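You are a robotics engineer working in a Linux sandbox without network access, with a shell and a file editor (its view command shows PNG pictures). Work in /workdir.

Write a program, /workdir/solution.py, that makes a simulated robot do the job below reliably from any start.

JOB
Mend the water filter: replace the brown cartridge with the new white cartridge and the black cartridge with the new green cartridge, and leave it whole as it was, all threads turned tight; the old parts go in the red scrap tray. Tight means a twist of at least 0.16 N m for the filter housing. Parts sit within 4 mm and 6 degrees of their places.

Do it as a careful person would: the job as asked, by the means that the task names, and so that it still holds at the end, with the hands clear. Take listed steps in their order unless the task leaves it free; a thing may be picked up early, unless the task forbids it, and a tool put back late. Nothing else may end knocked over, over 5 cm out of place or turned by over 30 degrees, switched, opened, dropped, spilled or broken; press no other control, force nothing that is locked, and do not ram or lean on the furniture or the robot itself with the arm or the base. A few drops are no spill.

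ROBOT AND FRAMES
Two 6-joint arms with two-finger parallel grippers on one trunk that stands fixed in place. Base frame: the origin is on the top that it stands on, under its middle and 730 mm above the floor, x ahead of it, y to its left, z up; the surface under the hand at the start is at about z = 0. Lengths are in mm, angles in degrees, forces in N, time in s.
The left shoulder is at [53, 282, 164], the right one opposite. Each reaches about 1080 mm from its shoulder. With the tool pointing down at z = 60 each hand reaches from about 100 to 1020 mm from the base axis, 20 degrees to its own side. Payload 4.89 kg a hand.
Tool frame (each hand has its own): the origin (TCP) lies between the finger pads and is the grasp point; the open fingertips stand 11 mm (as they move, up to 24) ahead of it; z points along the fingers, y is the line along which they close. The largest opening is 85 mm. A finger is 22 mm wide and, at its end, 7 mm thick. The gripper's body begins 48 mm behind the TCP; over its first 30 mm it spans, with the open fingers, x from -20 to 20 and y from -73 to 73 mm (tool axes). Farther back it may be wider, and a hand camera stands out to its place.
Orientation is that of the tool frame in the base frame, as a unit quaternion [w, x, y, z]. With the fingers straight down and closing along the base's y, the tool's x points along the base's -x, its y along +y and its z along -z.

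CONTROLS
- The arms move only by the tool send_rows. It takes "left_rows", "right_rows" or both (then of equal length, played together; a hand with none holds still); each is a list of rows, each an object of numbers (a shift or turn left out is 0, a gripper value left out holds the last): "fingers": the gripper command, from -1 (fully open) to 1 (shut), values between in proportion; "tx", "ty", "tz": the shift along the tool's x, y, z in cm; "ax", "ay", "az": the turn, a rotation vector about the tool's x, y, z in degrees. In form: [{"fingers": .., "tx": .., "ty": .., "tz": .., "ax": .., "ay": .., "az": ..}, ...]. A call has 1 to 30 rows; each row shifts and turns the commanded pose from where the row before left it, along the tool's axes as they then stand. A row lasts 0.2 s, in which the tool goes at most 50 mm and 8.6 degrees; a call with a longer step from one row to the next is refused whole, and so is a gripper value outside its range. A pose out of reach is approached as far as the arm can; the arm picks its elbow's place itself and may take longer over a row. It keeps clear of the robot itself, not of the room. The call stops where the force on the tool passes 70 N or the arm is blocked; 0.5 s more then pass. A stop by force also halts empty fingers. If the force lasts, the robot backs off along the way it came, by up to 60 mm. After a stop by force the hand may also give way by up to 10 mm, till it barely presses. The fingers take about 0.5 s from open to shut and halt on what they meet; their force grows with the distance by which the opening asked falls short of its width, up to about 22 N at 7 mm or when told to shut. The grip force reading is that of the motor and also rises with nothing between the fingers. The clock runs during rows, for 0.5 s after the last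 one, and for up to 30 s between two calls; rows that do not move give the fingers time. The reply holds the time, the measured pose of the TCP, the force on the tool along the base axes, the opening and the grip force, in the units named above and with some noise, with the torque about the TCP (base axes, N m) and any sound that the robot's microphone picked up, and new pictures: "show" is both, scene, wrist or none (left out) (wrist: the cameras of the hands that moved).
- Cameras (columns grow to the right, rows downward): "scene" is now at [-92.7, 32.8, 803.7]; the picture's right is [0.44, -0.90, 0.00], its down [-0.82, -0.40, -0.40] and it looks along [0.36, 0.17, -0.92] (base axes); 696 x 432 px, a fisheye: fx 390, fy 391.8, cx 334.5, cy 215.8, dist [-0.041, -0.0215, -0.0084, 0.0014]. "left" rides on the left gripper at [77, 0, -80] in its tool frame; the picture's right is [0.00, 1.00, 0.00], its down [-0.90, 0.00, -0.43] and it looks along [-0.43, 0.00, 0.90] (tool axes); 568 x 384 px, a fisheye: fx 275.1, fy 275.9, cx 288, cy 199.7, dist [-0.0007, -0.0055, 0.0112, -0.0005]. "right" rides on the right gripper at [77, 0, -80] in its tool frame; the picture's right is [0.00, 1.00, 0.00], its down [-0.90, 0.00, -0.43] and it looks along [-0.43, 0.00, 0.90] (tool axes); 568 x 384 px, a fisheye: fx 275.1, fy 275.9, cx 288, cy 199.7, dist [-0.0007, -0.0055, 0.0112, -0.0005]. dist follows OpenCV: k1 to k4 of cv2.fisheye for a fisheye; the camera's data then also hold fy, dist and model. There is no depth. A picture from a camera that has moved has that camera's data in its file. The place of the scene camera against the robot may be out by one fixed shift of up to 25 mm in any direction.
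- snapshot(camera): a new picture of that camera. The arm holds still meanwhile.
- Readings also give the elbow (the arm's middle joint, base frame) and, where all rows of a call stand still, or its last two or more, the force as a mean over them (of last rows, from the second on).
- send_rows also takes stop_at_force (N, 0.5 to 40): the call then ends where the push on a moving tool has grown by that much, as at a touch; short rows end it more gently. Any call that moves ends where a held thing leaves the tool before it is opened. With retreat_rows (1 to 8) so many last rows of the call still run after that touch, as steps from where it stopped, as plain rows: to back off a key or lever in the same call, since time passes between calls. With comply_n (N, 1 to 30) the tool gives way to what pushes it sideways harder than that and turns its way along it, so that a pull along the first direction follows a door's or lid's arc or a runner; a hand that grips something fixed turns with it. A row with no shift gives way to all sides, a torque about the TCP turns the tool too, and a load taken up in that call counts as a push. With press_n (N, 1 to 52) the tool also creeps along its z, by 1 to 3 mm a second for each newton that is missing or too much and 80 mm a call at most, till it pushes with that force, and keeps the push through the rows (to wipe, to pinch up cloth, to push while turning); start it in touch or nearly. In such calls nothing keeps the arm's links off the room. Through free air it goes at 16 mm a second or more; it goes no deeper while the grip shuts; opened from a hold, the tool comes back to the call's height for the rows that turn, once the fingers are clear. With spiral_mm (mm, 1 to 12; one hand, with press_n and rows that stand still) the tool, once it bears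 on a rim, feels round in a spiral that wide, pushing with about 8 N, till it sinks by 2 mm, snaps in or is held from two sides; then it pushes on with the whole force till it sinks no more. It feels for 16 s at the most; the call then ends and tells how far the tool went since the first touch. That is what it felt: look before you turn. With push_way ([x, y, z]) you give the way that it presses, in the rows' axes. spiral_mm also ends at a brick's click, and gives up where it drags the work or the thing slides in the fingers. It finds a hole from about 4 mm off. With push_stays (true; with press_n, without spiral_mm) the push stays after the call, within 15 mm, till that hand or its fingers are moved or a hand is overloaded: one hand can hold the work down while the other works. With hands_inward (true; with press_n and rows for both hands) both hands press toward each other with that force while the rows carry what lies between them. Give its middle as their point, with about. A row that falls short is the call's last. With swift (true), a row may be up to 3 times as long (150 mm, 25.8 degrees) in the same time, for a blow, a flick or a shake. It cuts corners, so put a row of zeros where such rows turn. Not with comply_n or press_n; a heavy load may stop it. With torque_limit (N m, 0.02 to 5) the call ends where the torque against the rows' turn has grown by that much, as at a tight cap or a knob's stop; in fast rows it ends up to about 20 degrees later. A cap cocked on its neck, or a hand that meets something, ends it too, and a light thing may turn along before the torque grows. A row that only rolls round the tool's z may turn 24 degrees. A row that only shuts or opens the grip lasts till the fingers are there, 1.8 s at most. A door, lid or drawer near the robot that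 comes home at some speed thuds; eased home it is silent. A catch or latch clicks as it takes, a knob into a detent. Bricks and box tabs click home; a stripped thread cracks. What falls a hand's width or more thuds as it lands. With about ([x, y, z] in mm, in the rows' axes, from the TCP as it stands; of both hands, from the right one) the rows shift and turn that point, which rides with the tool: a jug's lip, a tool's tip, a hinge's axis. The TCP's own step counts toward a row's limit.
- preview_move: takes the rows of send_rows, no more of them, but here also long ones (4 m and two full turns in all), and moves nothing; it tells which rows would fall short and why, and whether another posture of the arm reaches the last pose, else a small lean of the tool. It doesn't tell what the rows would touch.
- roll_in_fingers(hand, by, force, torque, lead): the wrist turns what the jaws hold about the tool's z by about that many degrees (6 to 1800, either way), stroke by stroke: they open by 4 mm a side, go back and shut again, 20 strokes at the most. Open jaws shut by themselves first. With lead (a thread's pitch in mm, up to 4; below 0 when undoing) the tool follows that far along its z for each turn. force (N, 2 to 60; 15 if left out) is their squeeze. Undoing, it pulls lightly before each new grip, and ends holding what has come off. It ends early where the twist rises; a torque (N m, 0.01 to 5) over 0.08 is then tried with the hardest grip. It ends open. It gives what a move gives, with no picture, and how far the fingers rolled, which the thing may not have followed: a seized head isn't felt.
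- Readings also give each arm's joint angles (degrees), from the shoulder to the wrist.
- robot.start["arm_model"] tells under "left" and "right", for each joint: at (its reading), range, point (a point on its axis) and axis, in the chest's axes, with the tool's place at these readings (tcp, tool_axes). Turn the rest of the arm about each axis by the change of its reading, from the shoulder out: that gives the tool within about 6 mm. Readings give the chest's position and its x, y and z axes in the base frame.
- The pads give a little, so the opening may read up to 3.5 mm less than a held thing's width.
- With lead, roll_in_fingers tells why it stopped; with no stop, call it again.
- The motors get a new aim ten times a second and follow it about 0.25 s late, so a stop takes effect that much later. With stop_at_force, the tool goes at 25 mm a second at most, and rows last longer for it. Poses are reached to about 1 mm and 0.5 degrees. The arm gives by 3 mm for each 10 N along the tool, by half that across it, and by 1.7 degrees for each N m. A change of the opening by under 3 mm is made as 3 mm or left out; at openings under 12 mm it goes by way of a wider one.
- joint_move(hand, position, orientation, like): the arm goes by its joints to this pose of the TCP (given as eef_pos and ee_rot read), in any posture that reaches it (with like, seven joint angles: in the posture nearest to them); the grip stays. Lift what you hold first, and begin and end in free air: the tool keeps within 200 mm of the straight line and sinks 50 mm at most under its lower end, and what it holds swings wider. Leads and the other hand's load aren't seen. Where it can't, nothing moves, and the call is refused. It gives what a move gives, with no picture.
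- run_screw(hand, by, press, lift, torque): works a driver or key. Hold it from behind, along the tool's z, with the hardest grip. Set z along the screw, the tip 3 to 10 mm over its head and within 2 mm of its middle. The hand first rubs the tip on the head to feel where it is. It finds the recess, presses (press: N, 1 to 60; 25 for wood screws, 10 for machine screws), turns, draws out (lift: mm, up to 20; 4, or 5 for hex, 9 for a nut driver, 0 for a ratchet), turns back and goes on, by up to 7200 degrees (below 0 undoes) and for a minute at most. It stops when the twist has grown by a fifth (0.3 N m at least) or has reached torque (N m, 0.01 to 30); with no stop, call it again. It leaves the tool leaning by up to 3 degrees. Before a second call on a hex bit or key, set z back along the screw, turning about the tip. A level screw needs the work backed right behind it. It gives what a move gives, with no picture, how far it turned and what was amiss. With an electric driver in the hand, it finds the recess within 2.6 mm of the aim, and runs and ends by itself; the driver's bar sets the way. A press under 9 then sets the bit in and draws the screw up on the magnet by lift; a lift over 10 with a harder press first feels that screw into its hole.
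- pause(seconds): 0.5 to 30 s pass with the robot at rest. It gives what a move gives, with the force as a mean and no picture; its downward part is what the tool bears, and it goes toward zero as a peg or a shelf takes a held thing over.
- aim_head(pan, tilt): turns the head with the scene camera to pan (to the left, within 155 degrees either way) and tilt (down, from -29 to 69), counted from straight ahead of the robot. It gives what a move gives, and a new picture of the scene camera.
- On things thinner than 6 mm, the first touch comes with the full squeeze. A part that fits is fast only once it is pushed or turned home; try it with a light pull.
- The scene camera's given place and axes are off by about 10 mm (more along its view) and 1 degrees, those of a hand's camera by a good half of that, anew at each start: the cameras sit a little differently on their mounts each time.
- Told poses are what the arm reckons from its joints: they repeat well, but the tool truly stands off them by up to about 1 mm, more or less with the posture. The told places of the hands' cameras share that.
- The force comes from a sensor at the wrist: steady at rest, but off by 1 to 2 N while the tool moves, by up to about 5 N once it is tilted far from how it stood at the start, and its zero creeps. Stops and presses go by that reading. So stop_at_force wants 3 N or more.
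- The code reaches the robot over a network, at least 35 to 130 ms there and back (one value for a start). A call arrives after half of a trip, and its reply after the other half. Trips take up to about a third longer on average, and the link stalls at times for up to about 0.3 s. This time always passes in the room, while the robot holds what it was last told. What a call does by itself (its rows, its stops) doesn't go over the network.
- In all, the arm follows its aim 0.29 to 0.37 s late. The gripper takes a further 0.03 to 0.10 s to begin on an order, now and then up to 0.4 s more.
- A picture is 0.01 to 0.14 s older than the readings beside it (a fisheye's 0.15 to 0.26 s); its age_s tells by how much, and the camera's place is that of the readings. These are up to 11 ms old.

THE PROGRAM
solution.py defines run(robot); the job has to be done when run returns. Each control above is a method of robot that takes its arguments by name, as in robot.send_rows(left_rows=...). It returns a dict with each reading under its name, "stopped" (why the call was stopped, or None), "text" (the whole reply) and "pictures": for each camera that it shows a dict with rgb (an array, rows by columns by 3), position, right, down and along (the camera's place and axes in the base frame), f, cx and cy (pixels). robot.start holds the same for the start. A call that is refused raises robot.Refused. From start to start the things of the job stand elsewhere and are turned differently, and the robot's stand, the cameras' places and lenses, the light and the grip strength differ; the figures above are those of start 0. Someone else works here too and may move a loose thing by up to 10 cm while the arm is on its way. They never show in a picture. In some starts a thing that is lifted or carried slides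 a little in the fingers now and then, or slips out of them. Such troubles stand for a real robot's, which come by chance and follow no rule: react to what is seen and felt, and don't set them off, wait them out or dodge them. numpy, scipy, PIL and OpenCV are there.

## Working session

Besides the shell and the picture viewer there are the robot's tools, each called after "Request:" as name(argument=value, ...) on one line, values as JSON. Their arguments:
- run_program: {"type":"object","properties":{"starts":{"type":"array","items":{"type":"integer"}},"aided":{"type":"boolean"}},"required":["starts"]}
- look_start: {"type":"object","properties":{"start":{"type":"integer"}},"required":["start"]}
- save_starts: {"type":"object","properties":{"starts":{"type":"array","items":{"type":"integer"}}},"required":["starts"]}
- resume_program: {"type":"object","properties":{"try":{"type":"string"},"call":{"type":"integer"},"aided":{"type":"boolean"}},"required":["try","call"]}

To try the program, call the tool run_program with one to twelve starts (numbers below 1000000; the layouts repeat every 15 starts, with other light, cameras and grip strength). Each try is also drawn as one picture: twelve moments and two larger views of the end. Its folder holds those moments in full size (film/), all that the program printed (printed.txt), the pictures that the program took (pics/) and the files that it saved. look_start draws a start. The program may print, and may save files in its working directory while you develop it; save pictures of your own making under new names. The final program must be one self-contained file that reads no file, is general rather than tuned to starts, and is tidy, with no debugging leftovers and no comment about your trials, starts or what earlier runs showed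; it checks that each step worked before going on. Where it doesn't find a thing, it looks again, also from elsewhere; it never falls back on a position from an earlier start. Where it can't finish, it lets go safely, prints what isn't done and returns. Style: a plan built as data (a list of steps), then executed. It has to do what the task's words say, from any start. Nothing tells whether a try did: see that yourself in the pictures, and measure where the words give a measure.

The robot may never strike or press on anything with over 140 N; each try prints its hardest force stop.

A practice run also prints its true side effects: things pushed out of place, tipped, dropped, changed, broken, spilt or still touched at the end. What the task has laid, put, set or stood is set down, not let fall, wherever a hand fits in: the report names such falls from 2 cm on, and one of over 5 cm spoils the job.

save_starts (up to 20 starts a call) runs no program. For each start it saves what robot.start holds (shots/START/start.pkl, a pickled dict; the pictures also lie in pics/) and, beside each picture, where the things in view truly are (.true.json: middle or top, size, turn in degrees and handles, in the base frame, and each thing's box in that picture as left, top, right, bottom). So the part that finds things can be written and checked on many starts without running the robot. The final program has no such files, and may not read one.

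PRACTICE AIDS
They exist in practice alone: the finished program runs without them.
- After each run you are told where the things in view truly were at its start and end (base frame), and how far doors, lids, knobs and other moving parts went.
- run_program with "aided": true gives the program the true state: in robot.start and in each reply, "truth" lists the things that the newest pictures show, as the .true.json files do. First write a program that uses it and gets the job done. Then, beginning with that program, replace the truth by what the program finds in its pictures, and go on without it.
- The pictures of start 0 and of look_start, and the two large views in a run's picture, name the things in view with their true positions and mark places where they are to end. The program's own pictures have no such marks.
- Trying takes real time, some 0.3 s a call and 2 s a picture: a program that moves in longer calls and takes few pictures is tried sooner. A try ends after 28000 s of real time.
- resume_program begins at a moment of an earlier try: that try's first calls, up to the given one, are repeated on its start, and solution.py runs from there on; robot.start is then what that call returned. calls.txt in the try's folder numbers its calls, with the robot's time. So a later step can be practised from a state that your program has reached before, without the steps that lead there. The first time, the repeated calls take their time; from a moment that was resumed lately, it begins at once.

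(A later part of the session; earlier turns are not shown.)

```bash
cd /workdir && ls . src dev runs && cat src/a_model.py
```

```text
.:
dev
pics
runs
shots
solution.py
src
start0

dev:
base.py
layouts.py
load.py
measure.py
mont.py
ov.py
ov2.py
t_plan.py

runs:
002_start0
003_start0
004_start0
005_start0
006_start0
007_start0
008_start0
008_start10
008_start11
008_start12
008_start13
008_start14
008_start4
008_start5
008_start6
008_start8
008_start9

src:
a_model.py
"""Replace two cartridges of a three-stage water filter.

The right hand does the work and finds everything with its own camera, which it first
calibrates on the filter. Lengths are in mm, angles in degrees, forces in N.
A pose of the hand is (x, y, z, yaw, pitch); at yaw = pitch = 0 the fingers point down and
close along y, and a positive pitch brings the camera above the fingers.
"""
import itertools

import cv2
import numpy as np
from numpy.linalg import inv, norm
from scipy.spatial.transform import Rotation

# ---------------------------------------------------------------------------------------------
# Geometry
# ---------------------------------------------------------------------------------------------

UP = np.array([0.0, 0.0, 1.0])


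def unit(vectors):
    return vectors / (norm(vectors, axis=-1, keepdims=True) + 1e-9)


def rigid(shift=(0, 0, 0), turn=(0, 0, 0)):
    """The frame with this origin and this rotation vector."""
    frame = np.eye(4)
    frame[:3, :3] = cv2.Rodrigues(np.radians(np.array(turn, float)))[0]
    frame[:3, 3] = shift
    return frame


def carried(frame, points):
    """Points of a frame, given in its parent's axes."""
    return np.asarray(points, float) @ frame[:3, :3].T + frame[:3, 3]


def along(foot, axis):
    """A frame at the foot whose z is the axis."""
    swing = np.cross(UP, axis)
    return rigid(foot, unit(swing) * np.degrees(np.arctan2(norm(swing), axis[2])))


def tool_frame(poses):
    """The tool's frame at one pose or at each of an array of poses."""
    poses = np.asarray(poses, float)
    yaw, pitch = np.radians(poses[..., 3]), np.radians(poses[..., 4])
    cy, sy, cp, sp = np.cos(yaw), np.sin(yaw), np.cos(pitch), np.sin(pitch)
    frame = np.zeros(poses.shape[:-1] + (4, 4))
    frame[..., :3, 0] = np.stack([-cy * cp, -sy * cp, sp], -1)
    frame[..., :3, 1] = np.stack([-sy, cy, 0 * cy], -1)
    frame[..., :3, 2] = np.stack([-cy * sp, -sy * sp, -cp], -1)
    frame[..., :3, 3] = poses[..., :3]
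    frame[..., 3, 3] = 1
    return frame


def raised(pose, by):
    return np.asarray(pose, float) + [0, 0, by, 0, 0]


class Shape:
    """A convex part of a body. Its methods work in its own frame, at its middle.

    The outline of a part with a tint is looked for in pictures. A part that is not solid is
    only a mark: it neither hides anything nor stands in the way.
    """

    def __init__(self, low, high, tint=None, solid=True, frame=np.eye(4)):
        low, high = np.array(low, float), np.array(high, float)
        self.half = (high - low) / 2
        self.frame = frame @ rigid((low + high) / 2)
        self.tint, self.solid = tint, solid

    def distance(self, points):
        excess = self.excess(points)
        return norm(np.maximum(excess, 0), axis=-1) + np.minimum(excess.max(-1), 0)

    def hit(self, eye, rays):
        """How far each ray runs from the eye before it meets the part."""
        rays = np.where(abs(rays) < 1e-9, 1e-9, rays)
        ends = np.stack([(-self.half - eye) / rays, (self.half - eye) / rays])
        enter, leave = self.narrow(eye, rays, ends.min(0).max(-1), ends.max(0).min(-1))
        return np.where((enter < leave) & (leave > 0), enter, np.inf)

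    def outline(self, eye, spacing):
        """Points on the silhouette, with its direction and its outward side at each."""
        corners = self.corners()
        sides = np.roll(corners, -1, 0) - corners
        normals = unit(np.cross(sides, UP))
        facing = np.sum((eye - corners) * normals, 1) > 0
        lift = UP * self.half[2]
        edges = []
        for sign in (1, -1):
            for i in np.flatnonzero(facing != (sign * eye[2] > self.half[2])):
                edges.append((corners[i] + sign * lift, sides[i], normals[i] + sign * UP))
        if self.half[2] > 1:
            for i in np.flatnonzero(facing != np.roll(facing, 1)):
                edges.append((corners[i] - lift, 2 * lift, normals[i] + normals[i - 1]))
        found = []
        for start, run, outward in edges:
            count = max(1, int(norm(run) / spacing))
            found += [(start + run * (k + 0.5) / count, run, outward) for k in range(count)]
        points, runs, outwards = np.array(found).reshape(-1, 3, 3).transpose(1, 0, 2)
        return points, unit(runs), unit(outwards)


class Slab(Shape):
    """A box between two corners."""

    def excess(self, points):
        return abs(points) - self.half

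    def narrow(self, eye, rays, enter, leave):
        return enter, leave

    def corners(self):
        return self.half * [[1, 1, 0], [-1, 1, 0], [-1, -1, 0], [1, -1, 0]]


class Drum(Shape):
    """A cylinder along z."""

    def __init__(self, radius, low, high, tint=None, solid=True, y=0):
        super().__init__((-radius, y - radius, low), (radius, y + radius, high), tint, solid)

    def excess(self, points):
        across = np.hypot(points[..., 0], points[..., 1])
        return np.stack([across - self.half[0], abs(points[..., 2]) - self.half[2]], -1)

    def narrow(self, eye, rays, enter, leave):
        slope = np.sum(rays[:, :2] ** 2, 1)
        middle = -(rays[:, :2] @ eye[:2]) / slope
        chord = np.sqrt(np.maximum(middle ** 2 - (eye[:2] @ eye[:2] - self.half[0] ** 2) / slope, 0))
        return np.maximum(enter, middle - chord), np.minimum(leave, middle + chord)

    def corners(self):
        angles = np.linspace(0, 2 * np.pi, 50, endpoint=False)
        return self.half[0] * 1.001 * np.stack([np.cos(angles), np.sin(angles), 0 * angles], 1)


class Body:
    """A thing made of parts. Its frame lies at its foot and is None until it is found."""

    def __init__(self, name, parts, frame=None):
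        self.name, self.parts, self.frame = name, parts, frame

    def at(self, *point):
        return carried(self.frame, point)

    def solids(self):
        return [(part, inv(self.frame @ part.frame)) for part in self.parts if part.solid]

    def distance(self, points):
        return np.min([part.distance(carried(back, points)) for part, back in self.solids()], 0)


class Piece(Body):
    """A round thing that the hand carries. Socket is the one that it sits on, if any."""

    def __init__(self, name, parts, tint, radius, length):
        super().__init__(name, parts)
        self.tint, self.radius, self.length = tint, radius, length
        self.socket = None

    @property
    def axis(self):
        return self.frame[:3, 2]

    @property
    def middle(self):
        return self.at(0, 0, self.length / 2)

    @property
    def lean(self):
        return np.degrees(np.arccos(min(self.axis[2], 1)))

    def depth(self, axis):
        """How far the lowest point lies under the middle when the axis points this way."""
        rise = np.minimum(abs(axis[..., 2]), 1)
        return self.length / 2 * rise + self.radius * np.sqrt(1 - rise ** 2)

    def balls(self):
        """Middles and radii of balls that stand for the piece in tests for clearance."""
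        radius, length = self.radius, self.length
        core = [(0, 0, z, radius) for z in np.linspace(radius, length - radius, 4)]
        rims = [(r * np.cos(a), r * np.sin(a), z, 4) for z in (4, length - 4)
                for r, count in ((radius - 3, 10), (radius / 2, 4))
                for a in np.linspace(0, 2 * np.pi, count, endpoint=False)]
        return np.array(core + rims)


# ---------------------------------------------------------------------------------------------
# The shapes of the things
# ---------------------------------------------------------------------------------------------

BOARD_TOP = 12.0                  # thickness of the board that everything stands on
BOARD_HALF = (160, 430)
TRAY_HALF = (100, 75)
TRAY_FLOOR = 4.0
SOCKETS = (-90.0, 0.0, 90.0)      # along the filter's y
DECK = 36.0                       # top of the filter's base, over the board
SPIGOT = 21.0                     # height of a socket's spigot over the deck
THREAD = 8.0                      # how far a housing rises till it is free
LEAD = 4.0                        # and how far in one turn
KNOB_GRIP = 131.5                 # the TCP's height over a housing's foot when it holds the knob
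KNOB_WIDTH = 43.0


def board():
    x, y = BOARD_HALF
    return Body("board", [Slab((-x, -y, BOARD_TOP - 1), (x, y, BOARD_TOP), "grey")])


def tray():
    x, y = TRAY_HALF
    walls = [Slab((s * (x - 2) - 2, -y, 0), (s * (x - 2) + 2, y, 35)) for s in (-1, 1)]
    walls += [Slab((-x, s * (y - 2) - 2, 0), (x, s * (y - 2) + 2, 35)) for s in (-1, 1)]
    return Body("scrap tray", [Slab((-x - 0.5, -y - 0.5, 0), (x + 0.5, y + 0.5, 35.5), "red", solid=False),
                               Slab((-x, -y, 0), (x, y, TRAY_FLOOR))] + walls)


def leaflet():
    panel = Slab((-306, -210, -3), (0, 210, 0), "white", frame=rigid((96, 0, 0), (0, 60, 0)))
    props = [Slab((0, y - 2, 0), (40, y + 2, 215), frame=rigid((-82, 0, 0), (0, 11, 0)))
             for y in (-126, 126)]
    return Body("leaflet", [panel] + props)


def filter_base():
    parts = [Slab((-48, -145, 0), (48, 175, DECK), "white"),
             Slab((-30, 138, DECK), (6, 206, 128)),
             Slab((-22, -163, 10), (-8, -145, 26))]
    for y in SOCKETS:
        parts += [Drum(27, DECK, DECK + 1, "dark", solid=False, y=y),
                  Drum(24.5, DECK, DECK + 13, y=y), Drum(5.5, DECK, DECK + SPIGOT, y=y)]
    return Body("filter", parts)


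def housing(name):
    parts = [Drum(29.2, 1, 16, "blue"), Drum(28, 16, 103), Drum(28.6, 103, 107.4, "blue"),
             Drum(20.8, 107.4, 126, "blue")]
    return Piece(name, parts, "blue", 29, 126)


def cartridge(colour):
    bores = [Drum(8, z, z + 0.2, "dark", solid=False) for z in (-0.3, 95.1)]
    return Piece(colour + " cartridge", [Drum(18.8, 0, 95, colour)] + bores, colour, 19, 95)


def fingertip(opening):
    """How far the fingertips stand ahead of the TCP."""
    return np.sqrt(57 ** 2 - (opening / 2 - 5) ** 2) - 32


def gripper(opening, frame):
    """The gripper as its own camera sees it."""
    gap, tip = opening / 2, fingertip(opening)
    parts = [Slab((-22, -45, -80), (22, 45, -46))]
    for side in (rigid(), rigid(turn=(0, 0, 180))):
        parts += [Slab((-12, gap - 0.5, tip - 40), (12, gap + 9, tip + 1), frame=side),
                  Slab((-11, gap + 5, tip - 55), (11, gap + 17, tip - 14), frame=side),
                  Slab((-21, gap - 4, -80), (21, gap + 36, tip - 40), frame=side)]
    return Body("gripper", parts, frame)


# ---------------------------------------------------------------------------------------------
# The arm's reach and room
# ---------------------------------------------------------------------------------------------

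SHOULDER = np.array([60.0, -420.0, 164.0])    # of the right arm, on its first axis
UPPER_ARM, FOREARM = 425.0, 392.0
WRIST_SIDE, WRIST_LINK, WRIST_TO_TCP = 134.0, 100.0, 242.0
ROLL_RANGE = 165.0


def swing_for(wrist):
    """The right arm's first joint angle, in radians, that brings the wrist here."""
    offset = wrist[..., :2] - SHOULDER[:2]
    side = np.arcsin(WRIST_SIDE / np.maximum(norm(offset, axis=-1), WRIST_SIDE))
    return np.arctan2(offset[..., 1], offset[..., 0]) - side


def arm_balls(poses):
    """For each pose: whether the arm reaches it, and balls (x, y, z, radius) that cover its links."""
    frames = tool_frame(poses)
    pointing = frames[:, :3, 2]
    wrist = frames[:, :3, 3] - WRIST_TO_TCP * pointing
    swing = swing_for(wrist)
    ahead = np.stack([np.cos(swing), np.sin(swing), 0 * swing], 1)
    inward = np.cross(UP, ahead)
    link = np.cross(pointing, inward)
    knee = wrist - WRIST_LINK * unit(link)
    forward, rise = np.sum((knee - SHOULDER) * ahead, 1), knee[:, 2] - SHOULDER[2]
    span = np.hypot(forward, rise)
    bend = (UPPER_ARM ** 2 + span ** 2 - FOREARM ** 2) / (2 * UPPER_ARM * span)
    slope = np.arctan2(rise, forward) + np.arccos(np.clip(bend, -1, 1))
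    upper = np.cos(slope)[:, None] * ahead + np.sin(slope)[:, None] * UP
    roll = np.degrees(np.arctan2(np.sum(link * frames[:, :3, 1], 1), -np.sum(link * frames[:, :3, 0], 1)))
    roll += 360 * np.round((np.degrees(swing) - poses[:, 3] - roll) / 360)
    reached = (span > 230) & (span < 795) & (norm(link, axis=1) > 0.5) & (abs(roll) < ROLL_RANGE)
    shoulder, elbow = SHOULDER + 138 * inward, SHOULDER + UPPER_ARM * upper
    chain = [(shoulder + k * inward, 61) for k in (-60, -20, 20)]
    chain += [(shoulder + k * upper, 52) for k in range(50, 400, 25)]
    chain += [(elbow + k * inward, 58) for k in (10, 80, 150)]
    chain += [(elbow + k * (knee - WRIST_SIDE * inward - elbow), 45) for k in np.linspace(0.15, 1, 7)]
    chain += [(knee - k * inward, 45) for k in (0, 50, 100)]
    chain += [(knee + k * unit(link), 45) for k in (-25, 50, 125)]
    chain += [(wrist + k * pointing, 45) for k in (-20, 40, 75)]
    return reached, np.stack([np.c_[place, np.full(len(poses), size)] for place, size in chain], 1)


def hand_balls(opening):
    """Balls (x, y, z, radius) in the tool's frame that cover the gripper and its camera."""
    gap, tip = opening / 2, fingertip(opening)
    balls = [(0, 0, -70, 24), (0, 0, -105, 42), (0, 0, -135, 44), (77, 0, -88, 24), (48, 0, -100, 22)]
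    for side in (-1, 1):
        balls += [(x, side * (gap + 3.5), tip - z, 4.5) for x in (-7.5, 0, 7.5) for z in (3.5, 13)]
        balls += [(0, side * (gap + 6), tip - 27, 12), (0, side * (gap + 16), tip - 47, 17),
                  (0, side * (gap / 2 + 30), -52, 22), (0, side * 48, -74, 23), (0, side * 24, -70, 23)]
    return np.array(balls, float)


def clearances(poses, hand, bodies):
    """The gap between the robot and each body (rows) at each pose; negative where out of reach."""
    poses = np.atleast_2d(poses)
    reached, arm = arm_balls(poses)
    frames = tool_frame(poses)
    places = np.einsum("nij,kj->nki", frames[:, :3, :3], hand[:, :3]) + frames[:, None, :3, 3]
    places = np.concatenate([places, arm[..., :3]], 1)
    radii = np.r_[hand[:, 3], arm[0, :, 3]]
    gaps = [(body.distance(places) - radii).min(1) for body in bodies]
    gaps.append((places[..., 2] - radii).min(1))
    return np.where(reached, gaps, -100.0)


def crowding(gaps, least=2.0):
    """A cost for poses that leave little room, infinite where they leave less than the least."""
    cost = np.sum(np.maximum(25 - gaps, 0) ** 2, 0) / 10
    return np.where(gaps.min(0) < least, np.inf, cost)


def between(start, end, step, turn):
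    """Poses from start to end, the start left out, at most step mm and turn degrees apart."""
    change = np.asarray(end, float) - start
    count = int(np.ceil(max(norm(change[:3]) / step, norm(change[3:]) / turn, 1)))
    return start + change * np.arange(1, count + 1)[:, None] / count


def route(start, end, hand, bodies, lowest):
    """The corners of the lowest clear way up, across and down; None if there is none."""
    wanted = np.clip(clearances([start, end], hand, bodies).min(1) - 1, 1, 12)
    wanted = np.where(clearances([start, end], hand, bodies).min(1) < 1, 8, wanted)
    best, best_gap = None, 2.0
    for height in np.arange(lowest, max(lowest, 330) + 1, 15):
        first, last = raised(start, max(height - start[2], 0)), raised(end, max(height - end[2], 0))
        for bow in (0, -70, -140):
            middle = (first + last) / 2 + [bow, 0, 0, 0, 0]
            poses = np.vstack([first, between(first, middle, 10, 8), between(middle, last, 10, 8)])
            gaps = clearances(poses, hand, bodies).min(1)
            corners = [first, middle, last, end] if bow else [first, last, end]
            if np.all(gaps >= wanted):
                return corners
            if gaps.min() > best_gap:
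                best, best_gap = corners, gaps.min()
    return best
```

```bash
cd /workdir && cat dev/base.py dev/load.py dev/measure.py dev/layouts.py dev/t_plan.py dev/mont.py dev/ov.py
```

```text
import math
np_ = __import__('numpy'); np_.set_printoptions(suppress=True, precision=2, linewidth=200)
import numpy as np
import cv2
from scipy.spatial.transform import Rotation as Rot

DOWN = np.array([[-1., 0, 0], [0, 1, 0], [0, 0, -1]])
def q2R(q): return Rot.from_quat([q[1], q[2], q[3], q[0]]).as_matrix()
def R2q(R):
    q = Rot.from_matrix(R).as_quat(); return [float(q[3]), float(q[0]), float(q[1]), float(q[2])]
def tool(yaw=0, pitch=0):
    return Rot.from_euler('z', yaw, degrees=True).as_matrix() @ Rot.from_euler('y', pitch, degrees=True).as_matrix() @ DOWN
class Bot:
    def __init__(s, robot):
        s.r = robot; s.last = robot.start
    def pose(s, h):
        return np.array(s.last[h+'_eef_pos'], float), q2R(s.last[h+'_ee_rot'])
    def call(s, name, **k):
        s.last = getattr(s.r, name)(**k); return s.last
    def rows(s, h, p, R, step=45., astep=8., fingers=None):
        p0, R0 = s.pose(h)
        p = np.array(p, float)
        rv = Rot.from_matrix(R0.T @ R).as_rotvec()
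        n = max(1, math.ceil(np.linalg.norm(p-p0)/step), math.ceil(np.degrees(np.linalg.norm(rv))/astep))
        out = []
        for i in range(n):
            Ri = R0 @ Rot.from_rotvec(rv*i/n).as_matrix()
            t = Ri.T @ (p-p0)/n/10; a = np.degrees(rv)/n
            row = dict(tx=t[0], ty=t[1], tz=t[2], ax=a[0], ay=a[1], az=a[2])
            if fingers is not None: row['fingers'] = fingers
            out.append({k: float(v) for k, v in row.items()})
        return out
    def go(s, h, p, R=None, step=45., astep=8., fingers=None, **k):
        if R is None: R = s.pose(h)[1]
        rows = s.rows(h, p, R, step, astep, fingers)
        while rows:
            kk = dict(k)
            if len(rows) > 30: kk.pop('show', None)
            s.call('send_rows', **{h+'_rows': rows[:30]}, **kk); rows = rows[30:]
            if s.last['stopped']: break
        return s.last
    def say(s, h, tag=''):
        l = s.last
        print(tag, 't', l['clock'], l[h+'_eef_pos'], l[h+'_ee_rot'], 'F', l[h+'_force'], 'T', l[h+'_wrist_torque'], 'w', l[h+'_gripper_width'], l[h+'_grasp_force'], 'stop', l['stopped'])
    def extra(s):
        print('   >>', [x for x in s.last['text'].split('\n') if not x.startswith(('left_', 'right_', 'chest', 'head pan', 'clock'))])

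class Bot2(Bot):
    """tracks the commanded pose"""
    def __init__(s, robot):
        super().__init__(robot); s.cmd = {h: Bot.pose(s, h) for h in ('left', 'right')}
    def sync(s, h): s.cmd[h] = Bot.pose(s, h)
    def pose(s, h): return s.cmd[h]
    def go(s, h, p, R=None, step=45., astep=8., fingers=None, still=0, **k):
        if R is None: R = s.cmd[h][1]
        rows = s.rows(h, p, R, step, astep, fingers) + [{}]*still
        while rows:
            kk = dict(k)
            if len(rows) > 30: kk.pop('show', None)
            s.call('send_rows', **{h+'_rows': rows[:30]}, **kk); rows = rows[30:]
            if s.last['stopped']: break
        s.cmd[h] = (np.array(p, float), R)
        if s.last['stopped'] or np.linalg.norm(Bot.pose(s, h)[0]-p) > 6: s.sync(h)
        return s.last
    def grip(s, h, f, **k): return s.call('send_rows', **{h+'_rows': [dict(fingers=f)]}, **k)
    def tr(s, *names):
        for t in s.last.get('truth', []):
            if any(n in t['name'] for n in names) and t.get('centre'): print('      ', t['name'], t.get('centre'), t.get('yaw'), t.get('tilt'))
    def say(s, h, tag=''):
        l = s.last
        ex = [x for x in l['text'].split('\n') if not x.startswith(('left_', 'right_', 'chest', 'head pan', 'clock')) and 'joints allow' not in x]
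        R = q2R(l[h+'_ee_rot']) @ DOWN.T
        print(tag, 't', l['clock'], l[h+'_eef_pos'], np.round(Rot.from_matrix(R).as_euler('xyz', degrees=True), 1), 'F', l[h+'_force'], 'T', l[h+'_wrist_torque'], 'w', l[h+'_gripper_width'], l[h+'_grasp_force'], (l['stopped'] or '')[:75], [x for x in ex if x != l['stopped']] or '')
import json, glob, numpy as np, cv2
def load_pic(path):
    d = json.load(open(path.replace('.png', '.json')))
    d['rgb'] = cv2.imread(path)[..., ::-1].copy()
    return d
def run_pics(run, cam='right'):
    return [load_pic(f) for f in sorted(glob.glob(f'/workdir/runs/{run}/pics/*_{cam}.png'))]
import sys, json, numpy as np, cv2
sys.path.insert(0, '/workdir/dev')
from load import *
from scipy.optimize import least_squares
from scipy.spatial.transform import Rotation as Rot
np.set_printoptions(suppress=True, precision=2, linewidth=200)
def campose(p, m):
    R = np.array([p['right'], p['down'], p['along']]).T
    u, _, vt = np.linalg.svd(R); R = u @ vt
    return np.array(p['position']) + R @ m[:3], R @ Rot.from_rotvec(np.radians(m[3:6])).as_matrix()
def proj(p, m, X):
    C, R = campose(p, m); q = (X - C) @ R
    r = np.hypot(q[:, 0], q[:, 1]) + 1e-9; t = np.arctan2(r, q[:, 2]); k = p['dist']
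    td = t * (1 + k[0]*t**2 + k[1]*t**4 + k[2]*t**6 + k[3]*t**8)
    s = 1 + (m[6] if len(m) > 6 else 0) / 100
    return np.stack([p['cx'] + s*p['f']*td*q[:, 0]/r, p['cy'] + s*p['fy']*td*q[:, 1]/r], 1)
def hit(C, X, c, r, z0, z1):
    d = X - C; a = C[:2] - c
    t = -(d[:, :2] @ a) / (np.sum(d[:, :2]**2, 1) + 1e-9)
    t0 = (z0 - C[2]) / d[:, 2]; t1 = (z1 - C[2]) / d[:, 2]
    t = np.clip(t, np.minimum(t0, t1), np.maximum(t0, t1))
    return np.linalg.norm(a + t[:, None]*d[:, :2], axis=1) < r
# dims: ring r,z0,z1 ; disc r,z0,z1 ; knob r,z1 ; cart r, z0, z1
D0 = np.array([29, 48, 64, 29, 151, 155, 21, 174, 18.5, 12, 107.])
def secs(kind, D):
    return [(D[0], D[1], D[2]), (D[3], D[4], D[5]), (D[6], D[5], D[7])] if kind == 'h' else [(D[8], D[9], D[10])]
def solve(run, use, dims=False, D0=D0, draw=None, fscale=False):
    pics = run_pics(run)[1:]; pics = [pics[i] for i in use]
    L = json.load(open(f'/workdir/runs/{run}/log.json'))
    T = L[0]['truth']
    th = [('h', np.array(t['centre'][:2])) for t in T if t['name'] == 'filter housing']
    th += [('g', np.array(t['centre'][:2])) for e in L[:4] for t in e['truth'] if t['name'] == 'green cartridge'][:1]
    P0 = np.array([c for _, c in th]); x = np.r_[np.zeros(7), P0.ravel(), D0, 0]
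    n = len(th)
    for rng in (14, 8, 4, 3, 3):
        m = x[:7]; P = x[7:7+2*n].reshape(-1, 2); D = x[7+2*n:-1]; obs = []
        for vi, p in enumerate(pics):
            C, _ = campose(p, m); f = p['rgb'].astype(np.float32)
            feat = {'h': f @ np.float32([-.5, -.5, 1]), 'g': f @ np.float32([-.5, 1, -.5])}
            for ti, (kind, _) in enumerate(th):
                for si, (r, z0, z1) in enumerate(secs(kind, D)):
                    v = C[:2] - P[ti]; dist = np.linalg.norm(v); ph = np.arctan2(v[1], v[0])
                    a = np.arange(0, 2*np.pi, 2*np.pi/61); front = dist*np.cos(a - ph) > r
                    A = list(a[~front]); F = [1.]*len(A); S = [1]*len(A)
                    A += list(a[front]); F += [0.]*front.sum(); S += [-1]*front.sum()
                    if dist > r*1.3:
                        for s in (-1, 1):
                            for fr in np.linspace(0.1, 0.9, int((z1-z0)/4)): A.append(ph + s*np.arccos(r/dist)); F.append(fr); S.append(0)
                    A, F, S = map(np.array, (A, F, S))
                    rad = np.stack([np.cos(A), np.sin(A), 0*A], 1)
                    X = np.r_[P[ti], 0] + r*rad; X[:, 2] = z0 + F*(z1-z0)
                    ok = np.ones(len(A), bool)
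                    for tj, (k2, _) in enumerate(th):
                        for sj, (r2, a2, b2) in enumerate(secs(k2, D)):
                            if (tj, sj) != (ti, si): ok &= ~hit(C, X, P[tj], r2+2, a2-1, b2+1)
                    u = proj(p, m, X); tan = np.where(S[:, None] == 0, [0, 0, 1.], np.cross([0, 0, 1.], rad))
                    tt = proj(p, m, X+.1*tan) - u; nn = np.stack([tt[:, 1], -tt[:, 0]], 1); nn /= np.linalg.norm(nn, axis=1)[:, None]
                    out = proj(p, m, X + .1*(rad + S[:, None]*[0, 0, 1.])) - u; nn *= np.sign(np.sum(nn*out, 1))[:, None]
                    ok &= (u[:, 0] > 5) & (u[:, 0] < 563) & (u[:, 1] > 5) & (u[:, 1] < 379)
                    s = np.arange(-rng-1, rng+1.01, .5); g = (u[:, None] + s[None, :, None]*nn[:, None]).astype(np.float32)
                    pr = cv2.remap(cv2.GaussianBlur(feat[kind], (0, 0), 0.7), g[..., 0], g[..., 1], cv2.INTER_CUBIC)
                    gr = pr[:, :-2] - pr[:, 2:]; k = np.argmax(gr[:, 1:-1], 1) + 1; i = np.arange(len(k))
                    g0, g1, g2 = gr[i, k-1], gr[i, k], gr[i, k+1]
                    ok &= (g1 > 10) & (g1 >= g0) & (g1 >= g2)
                    e = u + (s[k+1] + .25*(g0-g2)/np.minimum(g0-2*g1+g2, -1e-6))[:, None]*nn
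                    if ok.sum(): obs.append((vi, ti, si, rad[ok], F[ok], e[ok], nn[ok]))
        free = np.ones(len(x), bool); free[6] = fscale
        if not dims or rng > 4: free[7+2*n:] = False
        free[-1] = rng <= 4
        def res(y, split=False):
            z = x.copy(); z[free] = y; m = z[:7]; P = z[7:7+2*n].reshape(-1, 2); D = z[7+2*n:-1]; out = []
            for vi, p in enumerate(pics):
                Xs = []; Es = []; Ns = []
                for v, ti, si, rad, F, e, nn in obs:
                    if v != vi: continue
                    r, z0, z1 = secs(th[ti][0], D)[si]; X = np.r_[P[ti], 0] + r*rad; X[:, 2] = z0 + F*(z1-z0); Xs.append(X); Es.append(e); Ns.append(nn)
                if Xs: out.append(np.sum((proj(p, m, np.concatenate(Xs)) - np.concatenate(Es))*np.concatenate(Ns), 1) + z[-1])
            if split: return out
            return np.r_[np.concatenate(out), m[:3]/10, m[3:6], (D-D0)*[.1, .1, .1, .1, .1, .1, .1, 10, .1, .1, .1]]
        x[free] = least_squares(res, x[free], loss='cauchy', f_scale=max(.5, rng/6), max_nfev=12).x
    print(run, 'mount', x[:7], 'dP', (x[7:7+2*n].reshape(-1, 2) - P0).ravel(), 'bias', round(x[-1], 2), 'med', np.array([np.median(abs(r)) for r in res(x[free], True)]))
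    if dims: print('    dims', x[7+2*n:-1])
    return x, pics
if __name__ == '__main__':
    for s in (0, 5, 9, 13, 4):
        solve(f'008_start{s}', range(8), dims=True, fscale=True)
import json, pickle, numpy as np
LEAF={0:(192,130,88),1:(197,-82,90),2:(175,-24,93),3:(184,-44,90),4:(181,-2,85),5:(178,17,86),6:(175,-78,87),7:(198,-106,89),8:(195,-30,91),9:(174,107,92),10:(183,8,85),11:(186,-31,87),12:(189,-50,95),13:(176,11,88),14:(181,-41,95)}
def layout(s):
    s%=15; d={}
    for c in ('scene','left','right'):
        for t in json.load(open(f'/workdir/shots/{s}/pics/000_{c}.true.json'))['things']:
            if 'centre' in t: d[t['name']]=t['centre']
    d['leaflet']=LEAF[s]; d['start']=pickle.load(open(f'/workdir/shots/{s}/start.pkl','rb'))
    return d
import sys; sys.path.insert(0,'/workdir/dev'); sys.path.insert(0,'/workdir/src')
from a_model import *
from layouts import *
np.set_printoptions(suppress=True, precision=0, linewidth=200)
for s in range(15):
    d=layout(s); L=leaflet(); L.frame=rigid((*d['leaflet'][:2],0),(0,0,d['leaflet'][2]-90))
    ym=d['black cartridge'][1]; hb=hand_balls(60)
    c=lambda p: clearances(np.array(p,float),hb,[L])[0]
    row=[c([*d['start']['right_eef_pos'],0,0])[0], c([520,ym,230,0,50])[0], c([470,-40,430,0,25])[0]]
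    row2=[c([*d[k+' cartridge'][:2],95,0,0])[0] for k in ('white','green')]
    row3=[c([475,y,131,90,0])[0] for y in (ym-90,ym)]
    row4=[c([x,d['red scrap tray'][1]-35,z,90,0])[0] for x,z in ((415,100),(415,200),(475,100),(475,200))]
    row5=[c([475,d['red scrap tray'][1],z,-90,30])[0] for z in (100,200,270)]
    print(s,'start/E/over',np.array(row),'new',np.array(row2),'sock',np.array(row3),'tray',np.array(row4),np.array(row5))
import sys
from PIL import Image
def mont(files,out,cols=2,scale=1.0,crop=None):
    ims=[Image.open(f).convert('RGB') for f in files]
    if crop: ims=[i.crop(crop) for i in ims]
    ims=[i.resize((int(i.width*scale),int(i.height*scale)),Image.LANCZOS) for i in ims]
    w=max(i.width for i in ims);h=max(i.height for i in ims)
    W=Image.new('RGB',(w*cols,h*((len(ims)+cols-1)//cols)))
    for k,i in enumerate(ims): W.paste(i,((k%cols)*w,(k//cols)*h))
    W.save(out)
if __name__=='__main__':
    import argparse
    a=argparse.ArgumentParser();a.add_argument('files',nargs='+');a.add_argument('-o',default='pics/m.png');a.add_argument('-c',type=int,default=2);a.add_argument('-s',type=float,default=1);a.add_argument('--crop')
    a=a.parse_args(); mont(a.files,a.o,a.c,a.s,tuple(map(int,a.crop.split(','))) if a.crop else None)
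import sys; sys.path.insert(0,'/workdir/dev')
from measure import *
from PIL import Image
m = np.array([-0.26,3.98,-1.29,-0.2,-0.01,-0.12,0.21])
def line(img,p,m,pts,col,S):
    pts=np.array(pts,float)
    for a,b in zip(pts[:-1],pts[1:]):
        X=a+(b-a)*np.linspace(0,1,30)[:,None]; u=proj(p,m,X)
        cv2.polylines(img,[((u+.5)*S*16-8).astype(np.int32)],False,col,1,cv2.LINE_AA,4)
def L(pts,c=(192,130),yaw=-2):
    R=Rot.from_euler('z',yaw,degrees=True).as_matrix(); return np.array(pts,float)@R.T+[c[0],c[1],0]
def draw(p,m,S=2):
    img=cv2.resize(p['rgb'],None,fx=S,fy=S,interpolation=cv2.INTER_CUBIC)
    line(img,p,m,L([[96,-210,0],[96,210,0],[0,210,265],[0,-210,265],[96,-210,0]]),(255,0,0),S)
    line(img,p,m,L([[96,-168,0],[-96,-168,0],[-96,168,0],[96,168,0]]),(255,255,0),S)
    for y in (-126,126): line(img,p,m,L([[90,y,0],[-80,y,0],[20,y,190]]),(0,255,0),S)
    line(img,p,m,[[427,-110,48],[523,-110,48],[523,210,48],[427,210,48],[427,-110,48]],(255,0,0),S)
    line(img,p,m,[[455,185,48],[455,185,138],[455,239,138]],(0,255,0),S)
    line(img,p,m,[[375,295,47],[575,295,47],[575,445,47],[375,445,47],[375,295,47]],(0,255,0),S)
    line(img,p,m,[[315,-375,12],[635,-375,12],[635,485,12],[315,485,12],[315,-375,12]],(0,255,255),S)
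    return img
P=run_pics('008_start0')[1:]
sc=run_pics('008_start0','scene')
a=draw(P[1],m)[:600]; b=draw(P[5],m)[:600,300:]; c=draw(sc[0],np.zeros(7))[100:700,400:1100]; d=draw(sc[1],np.zeros(7))[300:864,250:950]
W=np.zeros((1200,1136+700,3),np.uint8); W[:600,:1136]=a; W[600:,:836]=b; W[:600,1136:]=c; W[600:600+564,1136:]=d
Image.fromarray(W).resize((1469,960),Image.LANCZOS).save('/workdir/pics/m.png')
```

View /workdir/start0/pics/000_scene.png

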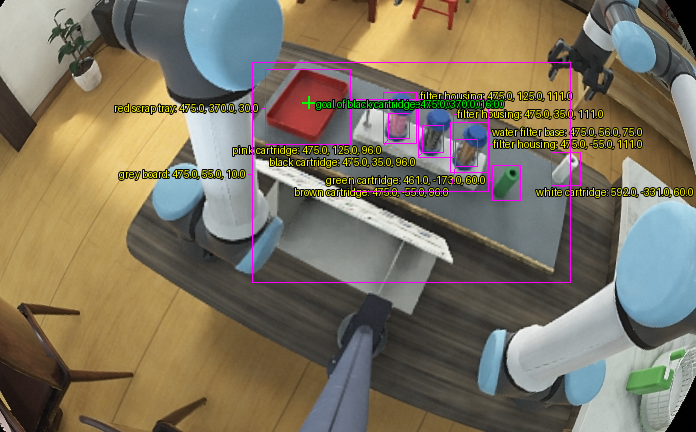

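```bash
cd /workdir && ls runs/008_start6/pics | head -40 && cat runs/008_start6/pics/*_right.json | head -c 900; echo; python3 - <<'E'
import json
L=json.load(open('runs/008_start6/log.json'))
print(L[0].keys())
for t in L[0]['truth']: print(t)
E
python3 dev/mont.py $(ls runs/008_start6/pics/*_right.png) -c 3 -s 0.9; cat solution.py | tail -50
```

```text
000_left.json
000_left.png
000_right.json
000_right.png
000_scene.json
000_scene.png
002_scene.json
002_scene.png
003_right.json
003_right.png
004_right.json
004_right.png
005_right.json
005_right.png
007_right.json
007_right.png
008_right.json
008_right.png
010_right.json
010_right.png
011_right.json
011_right.png
013_right.json
013_right.png
{"position": [312.7, -271.6, 439.9], "right": [0.0006, 1.0, 0.0002], "down": [0.903, -0.0006, 0.4296], "along": [0.4296, -0.0001, -0.903], "f": 275.1, "cx": 288.0, "cy": 199.7, "fy": 275.9, "dist": [-0.0007, -0.0055, 0.0112, -0.0005], "model": "fisheye", "age_s": 0.224}{"position": [493.8, -105.2, 484.7], "right": [-0.0024, 1.0, 0.004], "down": [0.9999, 0.0024, 0.0096], "along": [0.0096, 0.004, -0.9999], "f": 275.1, "cx": 288.0, "cy": 199.7, "fy": 275.9, "dist": [-0.0007, -0.0055, 0.0112, -0.0005], "model": "fisheye", "age_s": 0.223}{"position": [531.8, -64.1, 339.6], "right": [0.0039, 1.0, -0.004], "down": [0.9081, -0.0051, -0.4187], "along": [-0.4187, -0.0021, -0.9081], "f": 275.1, "cx": 288.0, "cy": 199.7, "fy": 275.9, "dist": [-0.0007, -0.0055, 0.0112, -0.0005], "model": "fisheye", "age_s": 0.216}{"position": [397.9, -64.5, 310.5], "right": [0.0035, 1.0, -0.0013], "down": [0.9035, -0
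dict_keys(['tag', 'truth', 'pos', 'rot', 'joints', 'cams'])
{'name': 'white cartridge', 'centre': [516.0, -449.0, 60.0], 'size': [38.0, 36.0, 95.0], 'yaw': -37.0, 'tilt': 0, 'foot_top_z': [12.0, 107.0]}
{'name': 'green cartridge', 'centre': [612.0, -255.0, 60.0], 'size': [38.0, 36.0, 95.0], 'yaw': -143.0, 'tilt': 0, 'foot_top_z': [12.0, 107.0]}
{'name': 'pink cartridge', 'centre': [475.0, 25.0, 96.0], 'size': [38.0, 36.0, 95.0], 'yaw': 90.0, 'tilt': 0, 'foot_top_z': [48.0, 143.0]}
{'name': 'filter housing', 'centre': [475.0, -155.0, 111.0], 'size': [58.0, 58.0, 126.0], 'yaw': 90.0, 'tilt': 0, 'foot_top_z': [48.0, 174.0]}
{'name': 'filter housing', 'centre': [475.0, -65.0, 111.0], 'size': [58.0, 58.0, 126.0], 'yaw': 90.0, 'tilt': 0, 'foot_top_z': [48.0, 174.0]}
{'name': 'filter housing', 'centre': [475.0, 25.0, 111.0], 'size': [58.0, 58.0, 126.0], 'yaw': 90.0, 'tilt': 0, 'foot_top_z': [48.0, 174.0]}
{'name': 'brown cartridge', 'centre': [475.0, -155.0, 96.0], 'size': [38.0, 36.0, 95.0], 'yaw': 90.0, 'tilt': 0, 'foot_top_z': [48.0, 143.0]}
{'name': 'black cartridge', 'centre': [475.0, -65.0, 96.0], 'size': [38.0, 36.0, 95.0], 'yaw': 90.0, 'tilt': 0, 'foot_top_z': [48.0, 143.0]}
{'name': 'purifier scrap', 'top': [475.0, 270.0, 16.0], 'size': [144.0, 194.0], 'yaw': 90.0}
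{'name': 'filter leaflet', 'centre': [175.0, -78.0, 133.0], 'size': [420.0, 193.0, 265.0], 'yaw': 87.0, 'tilt': 0, 'foot_top_z': [0.0, 265.0]}
{'name': 'water filter base', 'centre': [475.0, -44.0, 75.0], 'size': [367.0, 96.0, 126.0], 'yaw': 90.0, 'tilt': 0, 'foot_top_z': [12.0, 138.0]}
{'name': 'grey board', 'centre': [475.0, -45.0, 10.0], 'size': [860.0, 320.0, 20.0], 'yaw': 90.0, 'tilt': 0, 'foot_top_z': [0.0, 20.0]}
        return s.last
    def say(s, h, tag=''):
        l = s.last
        print(tag, 't', l['clock'], l[h+'_eef_pos'], l[h+'_ee_rot'], 'F', l[h+'_force'], 'T', l[h+'_wrist_torque'], 'w', l[h+'_gripper_width'], l[h+'_grasp_force'], 'stop', l['stopped'])
    def extra(s):
        print('   >>', [x for x in s.last['text'].split('\n') if not x.startswith(('left_', 'right_', 'chest', 'head pan', 'clock'))])

class Bot2(Bot):
    """tracks the commanded pose"""
    def __init__(s, robot):
        super().__init__(robot); s.cmd = {h: Bot.pose(s, h) for h in ('left', 'right')}
    def sync(s, h): s.cmd[h] = Bot.pose(s, h)
    def pose(s, h): return s.cmd[h]
    def go(s, h, p, R=None, step=45., astep=8., fingers=None, still=0, **k):
        if R is None: R = s.cmd[h][1]
        rows = s.rows(h, p, R, step, astep, fingers) + [{}]*still
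        while rows:
            kk = dict(k)
            if len(rows) > 30: kk.pop('show', None)
            s.call('send_rows', **{h+'_rows': rows[:30]}, **kk); rows = rows[30:]
            if s.last['stopped']: break
        s.cmd[h] = (np.array(p, float), R)
        if s.last['stopped'] or np.linalg.norm(Bot.pose(s, h)[0]-p) > 6: s.sync(h)
        return s.last
    def grip(s, h, f, **k): return s.call('send_rows', **{h+'_rows': [dict(fingers=f)]}, **k)
    def tr(s, *names):
        for t in s.last.get('truth', []):
            if any(n in t['name'] for n in names) and t.get('centre'): print('      ', t['name'], t.get('centre'), t.get('yaw'), t.get('tilt'))
    def say(s, h, tag=''):
        l = s.last
        ex = [x for x in l['text'].split('\n') if not x.startswith(('left_', 'right_', 'chest', 'head pan', 'clock')) and 'joints allow' not in x]
        R = q2R(l[h+'_ee_rot']) @ DOWN.T
        print(tag, 't', l['clock'], l[h+'_eef_pos'], np.round(Rot.from_matrix(R).as_euler('xyz', degrees=True), 1), 'F', l[h+'_force'], 'T', l[h+'_wrist_torque'], 'w', l[h+'_gripper_width'], l[h+'_grasp_force'], (l['stopped'] or '')[:75], [x for x in ex if x != l['stopped']] or '')

import json
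def run(robot):
    b = Bot2(robot)
    log = []
    def keep(tag):
        log.append(dict(tag=tag, truth=b.last.get('truth'), pos=b.last['right_eef_pos'], rot=b.last['right_ee_rot'], joints=b.last['right_joint angles'], cams=list(b.last['pictures'])))
    j = math.radians(min(3.0, robot.start['left_joint angles'][0]))
    p = np.array([60, 420, 0]) + 377*np.array([math.cos(j), -math.sin(j), 0]) + 134*np.array([-math.sin(j), -math.cos(j), 0]) + [0, 0, 630]
    b.go('left', p, tool(0)); b.say('left')
    h = 'right'
    b.call('aim_head', pan=0, tilt=55); keep('head')
    ym = sorted(t['centre'][1] for t in b.last['truth'] if t['name'] == 'filter housing')[1]
    for tag, p, yaw, pitch in [('A', (530, ym-40, 380), 0, 25), ('E', (520, ym, 230), 0, 50), ('F', (475, ym, 230), 0, 0), ('D', (475, ym+20, 260), -80, 0), ('G', (475, ym-60, 300), 10, 0),
                               ('B', (475, ym-60, 250), 90, 0), ('C', (475, ym, 240), 175, 0), ('H', (500, ym-150, 400), 90, 20)]:
        b.go(h, p, tool(yaw, pitch), still=3, show='wrist'); b.say(h, tag); keep(tag)
    json.dump(log, open('log.json', 'w'))
```

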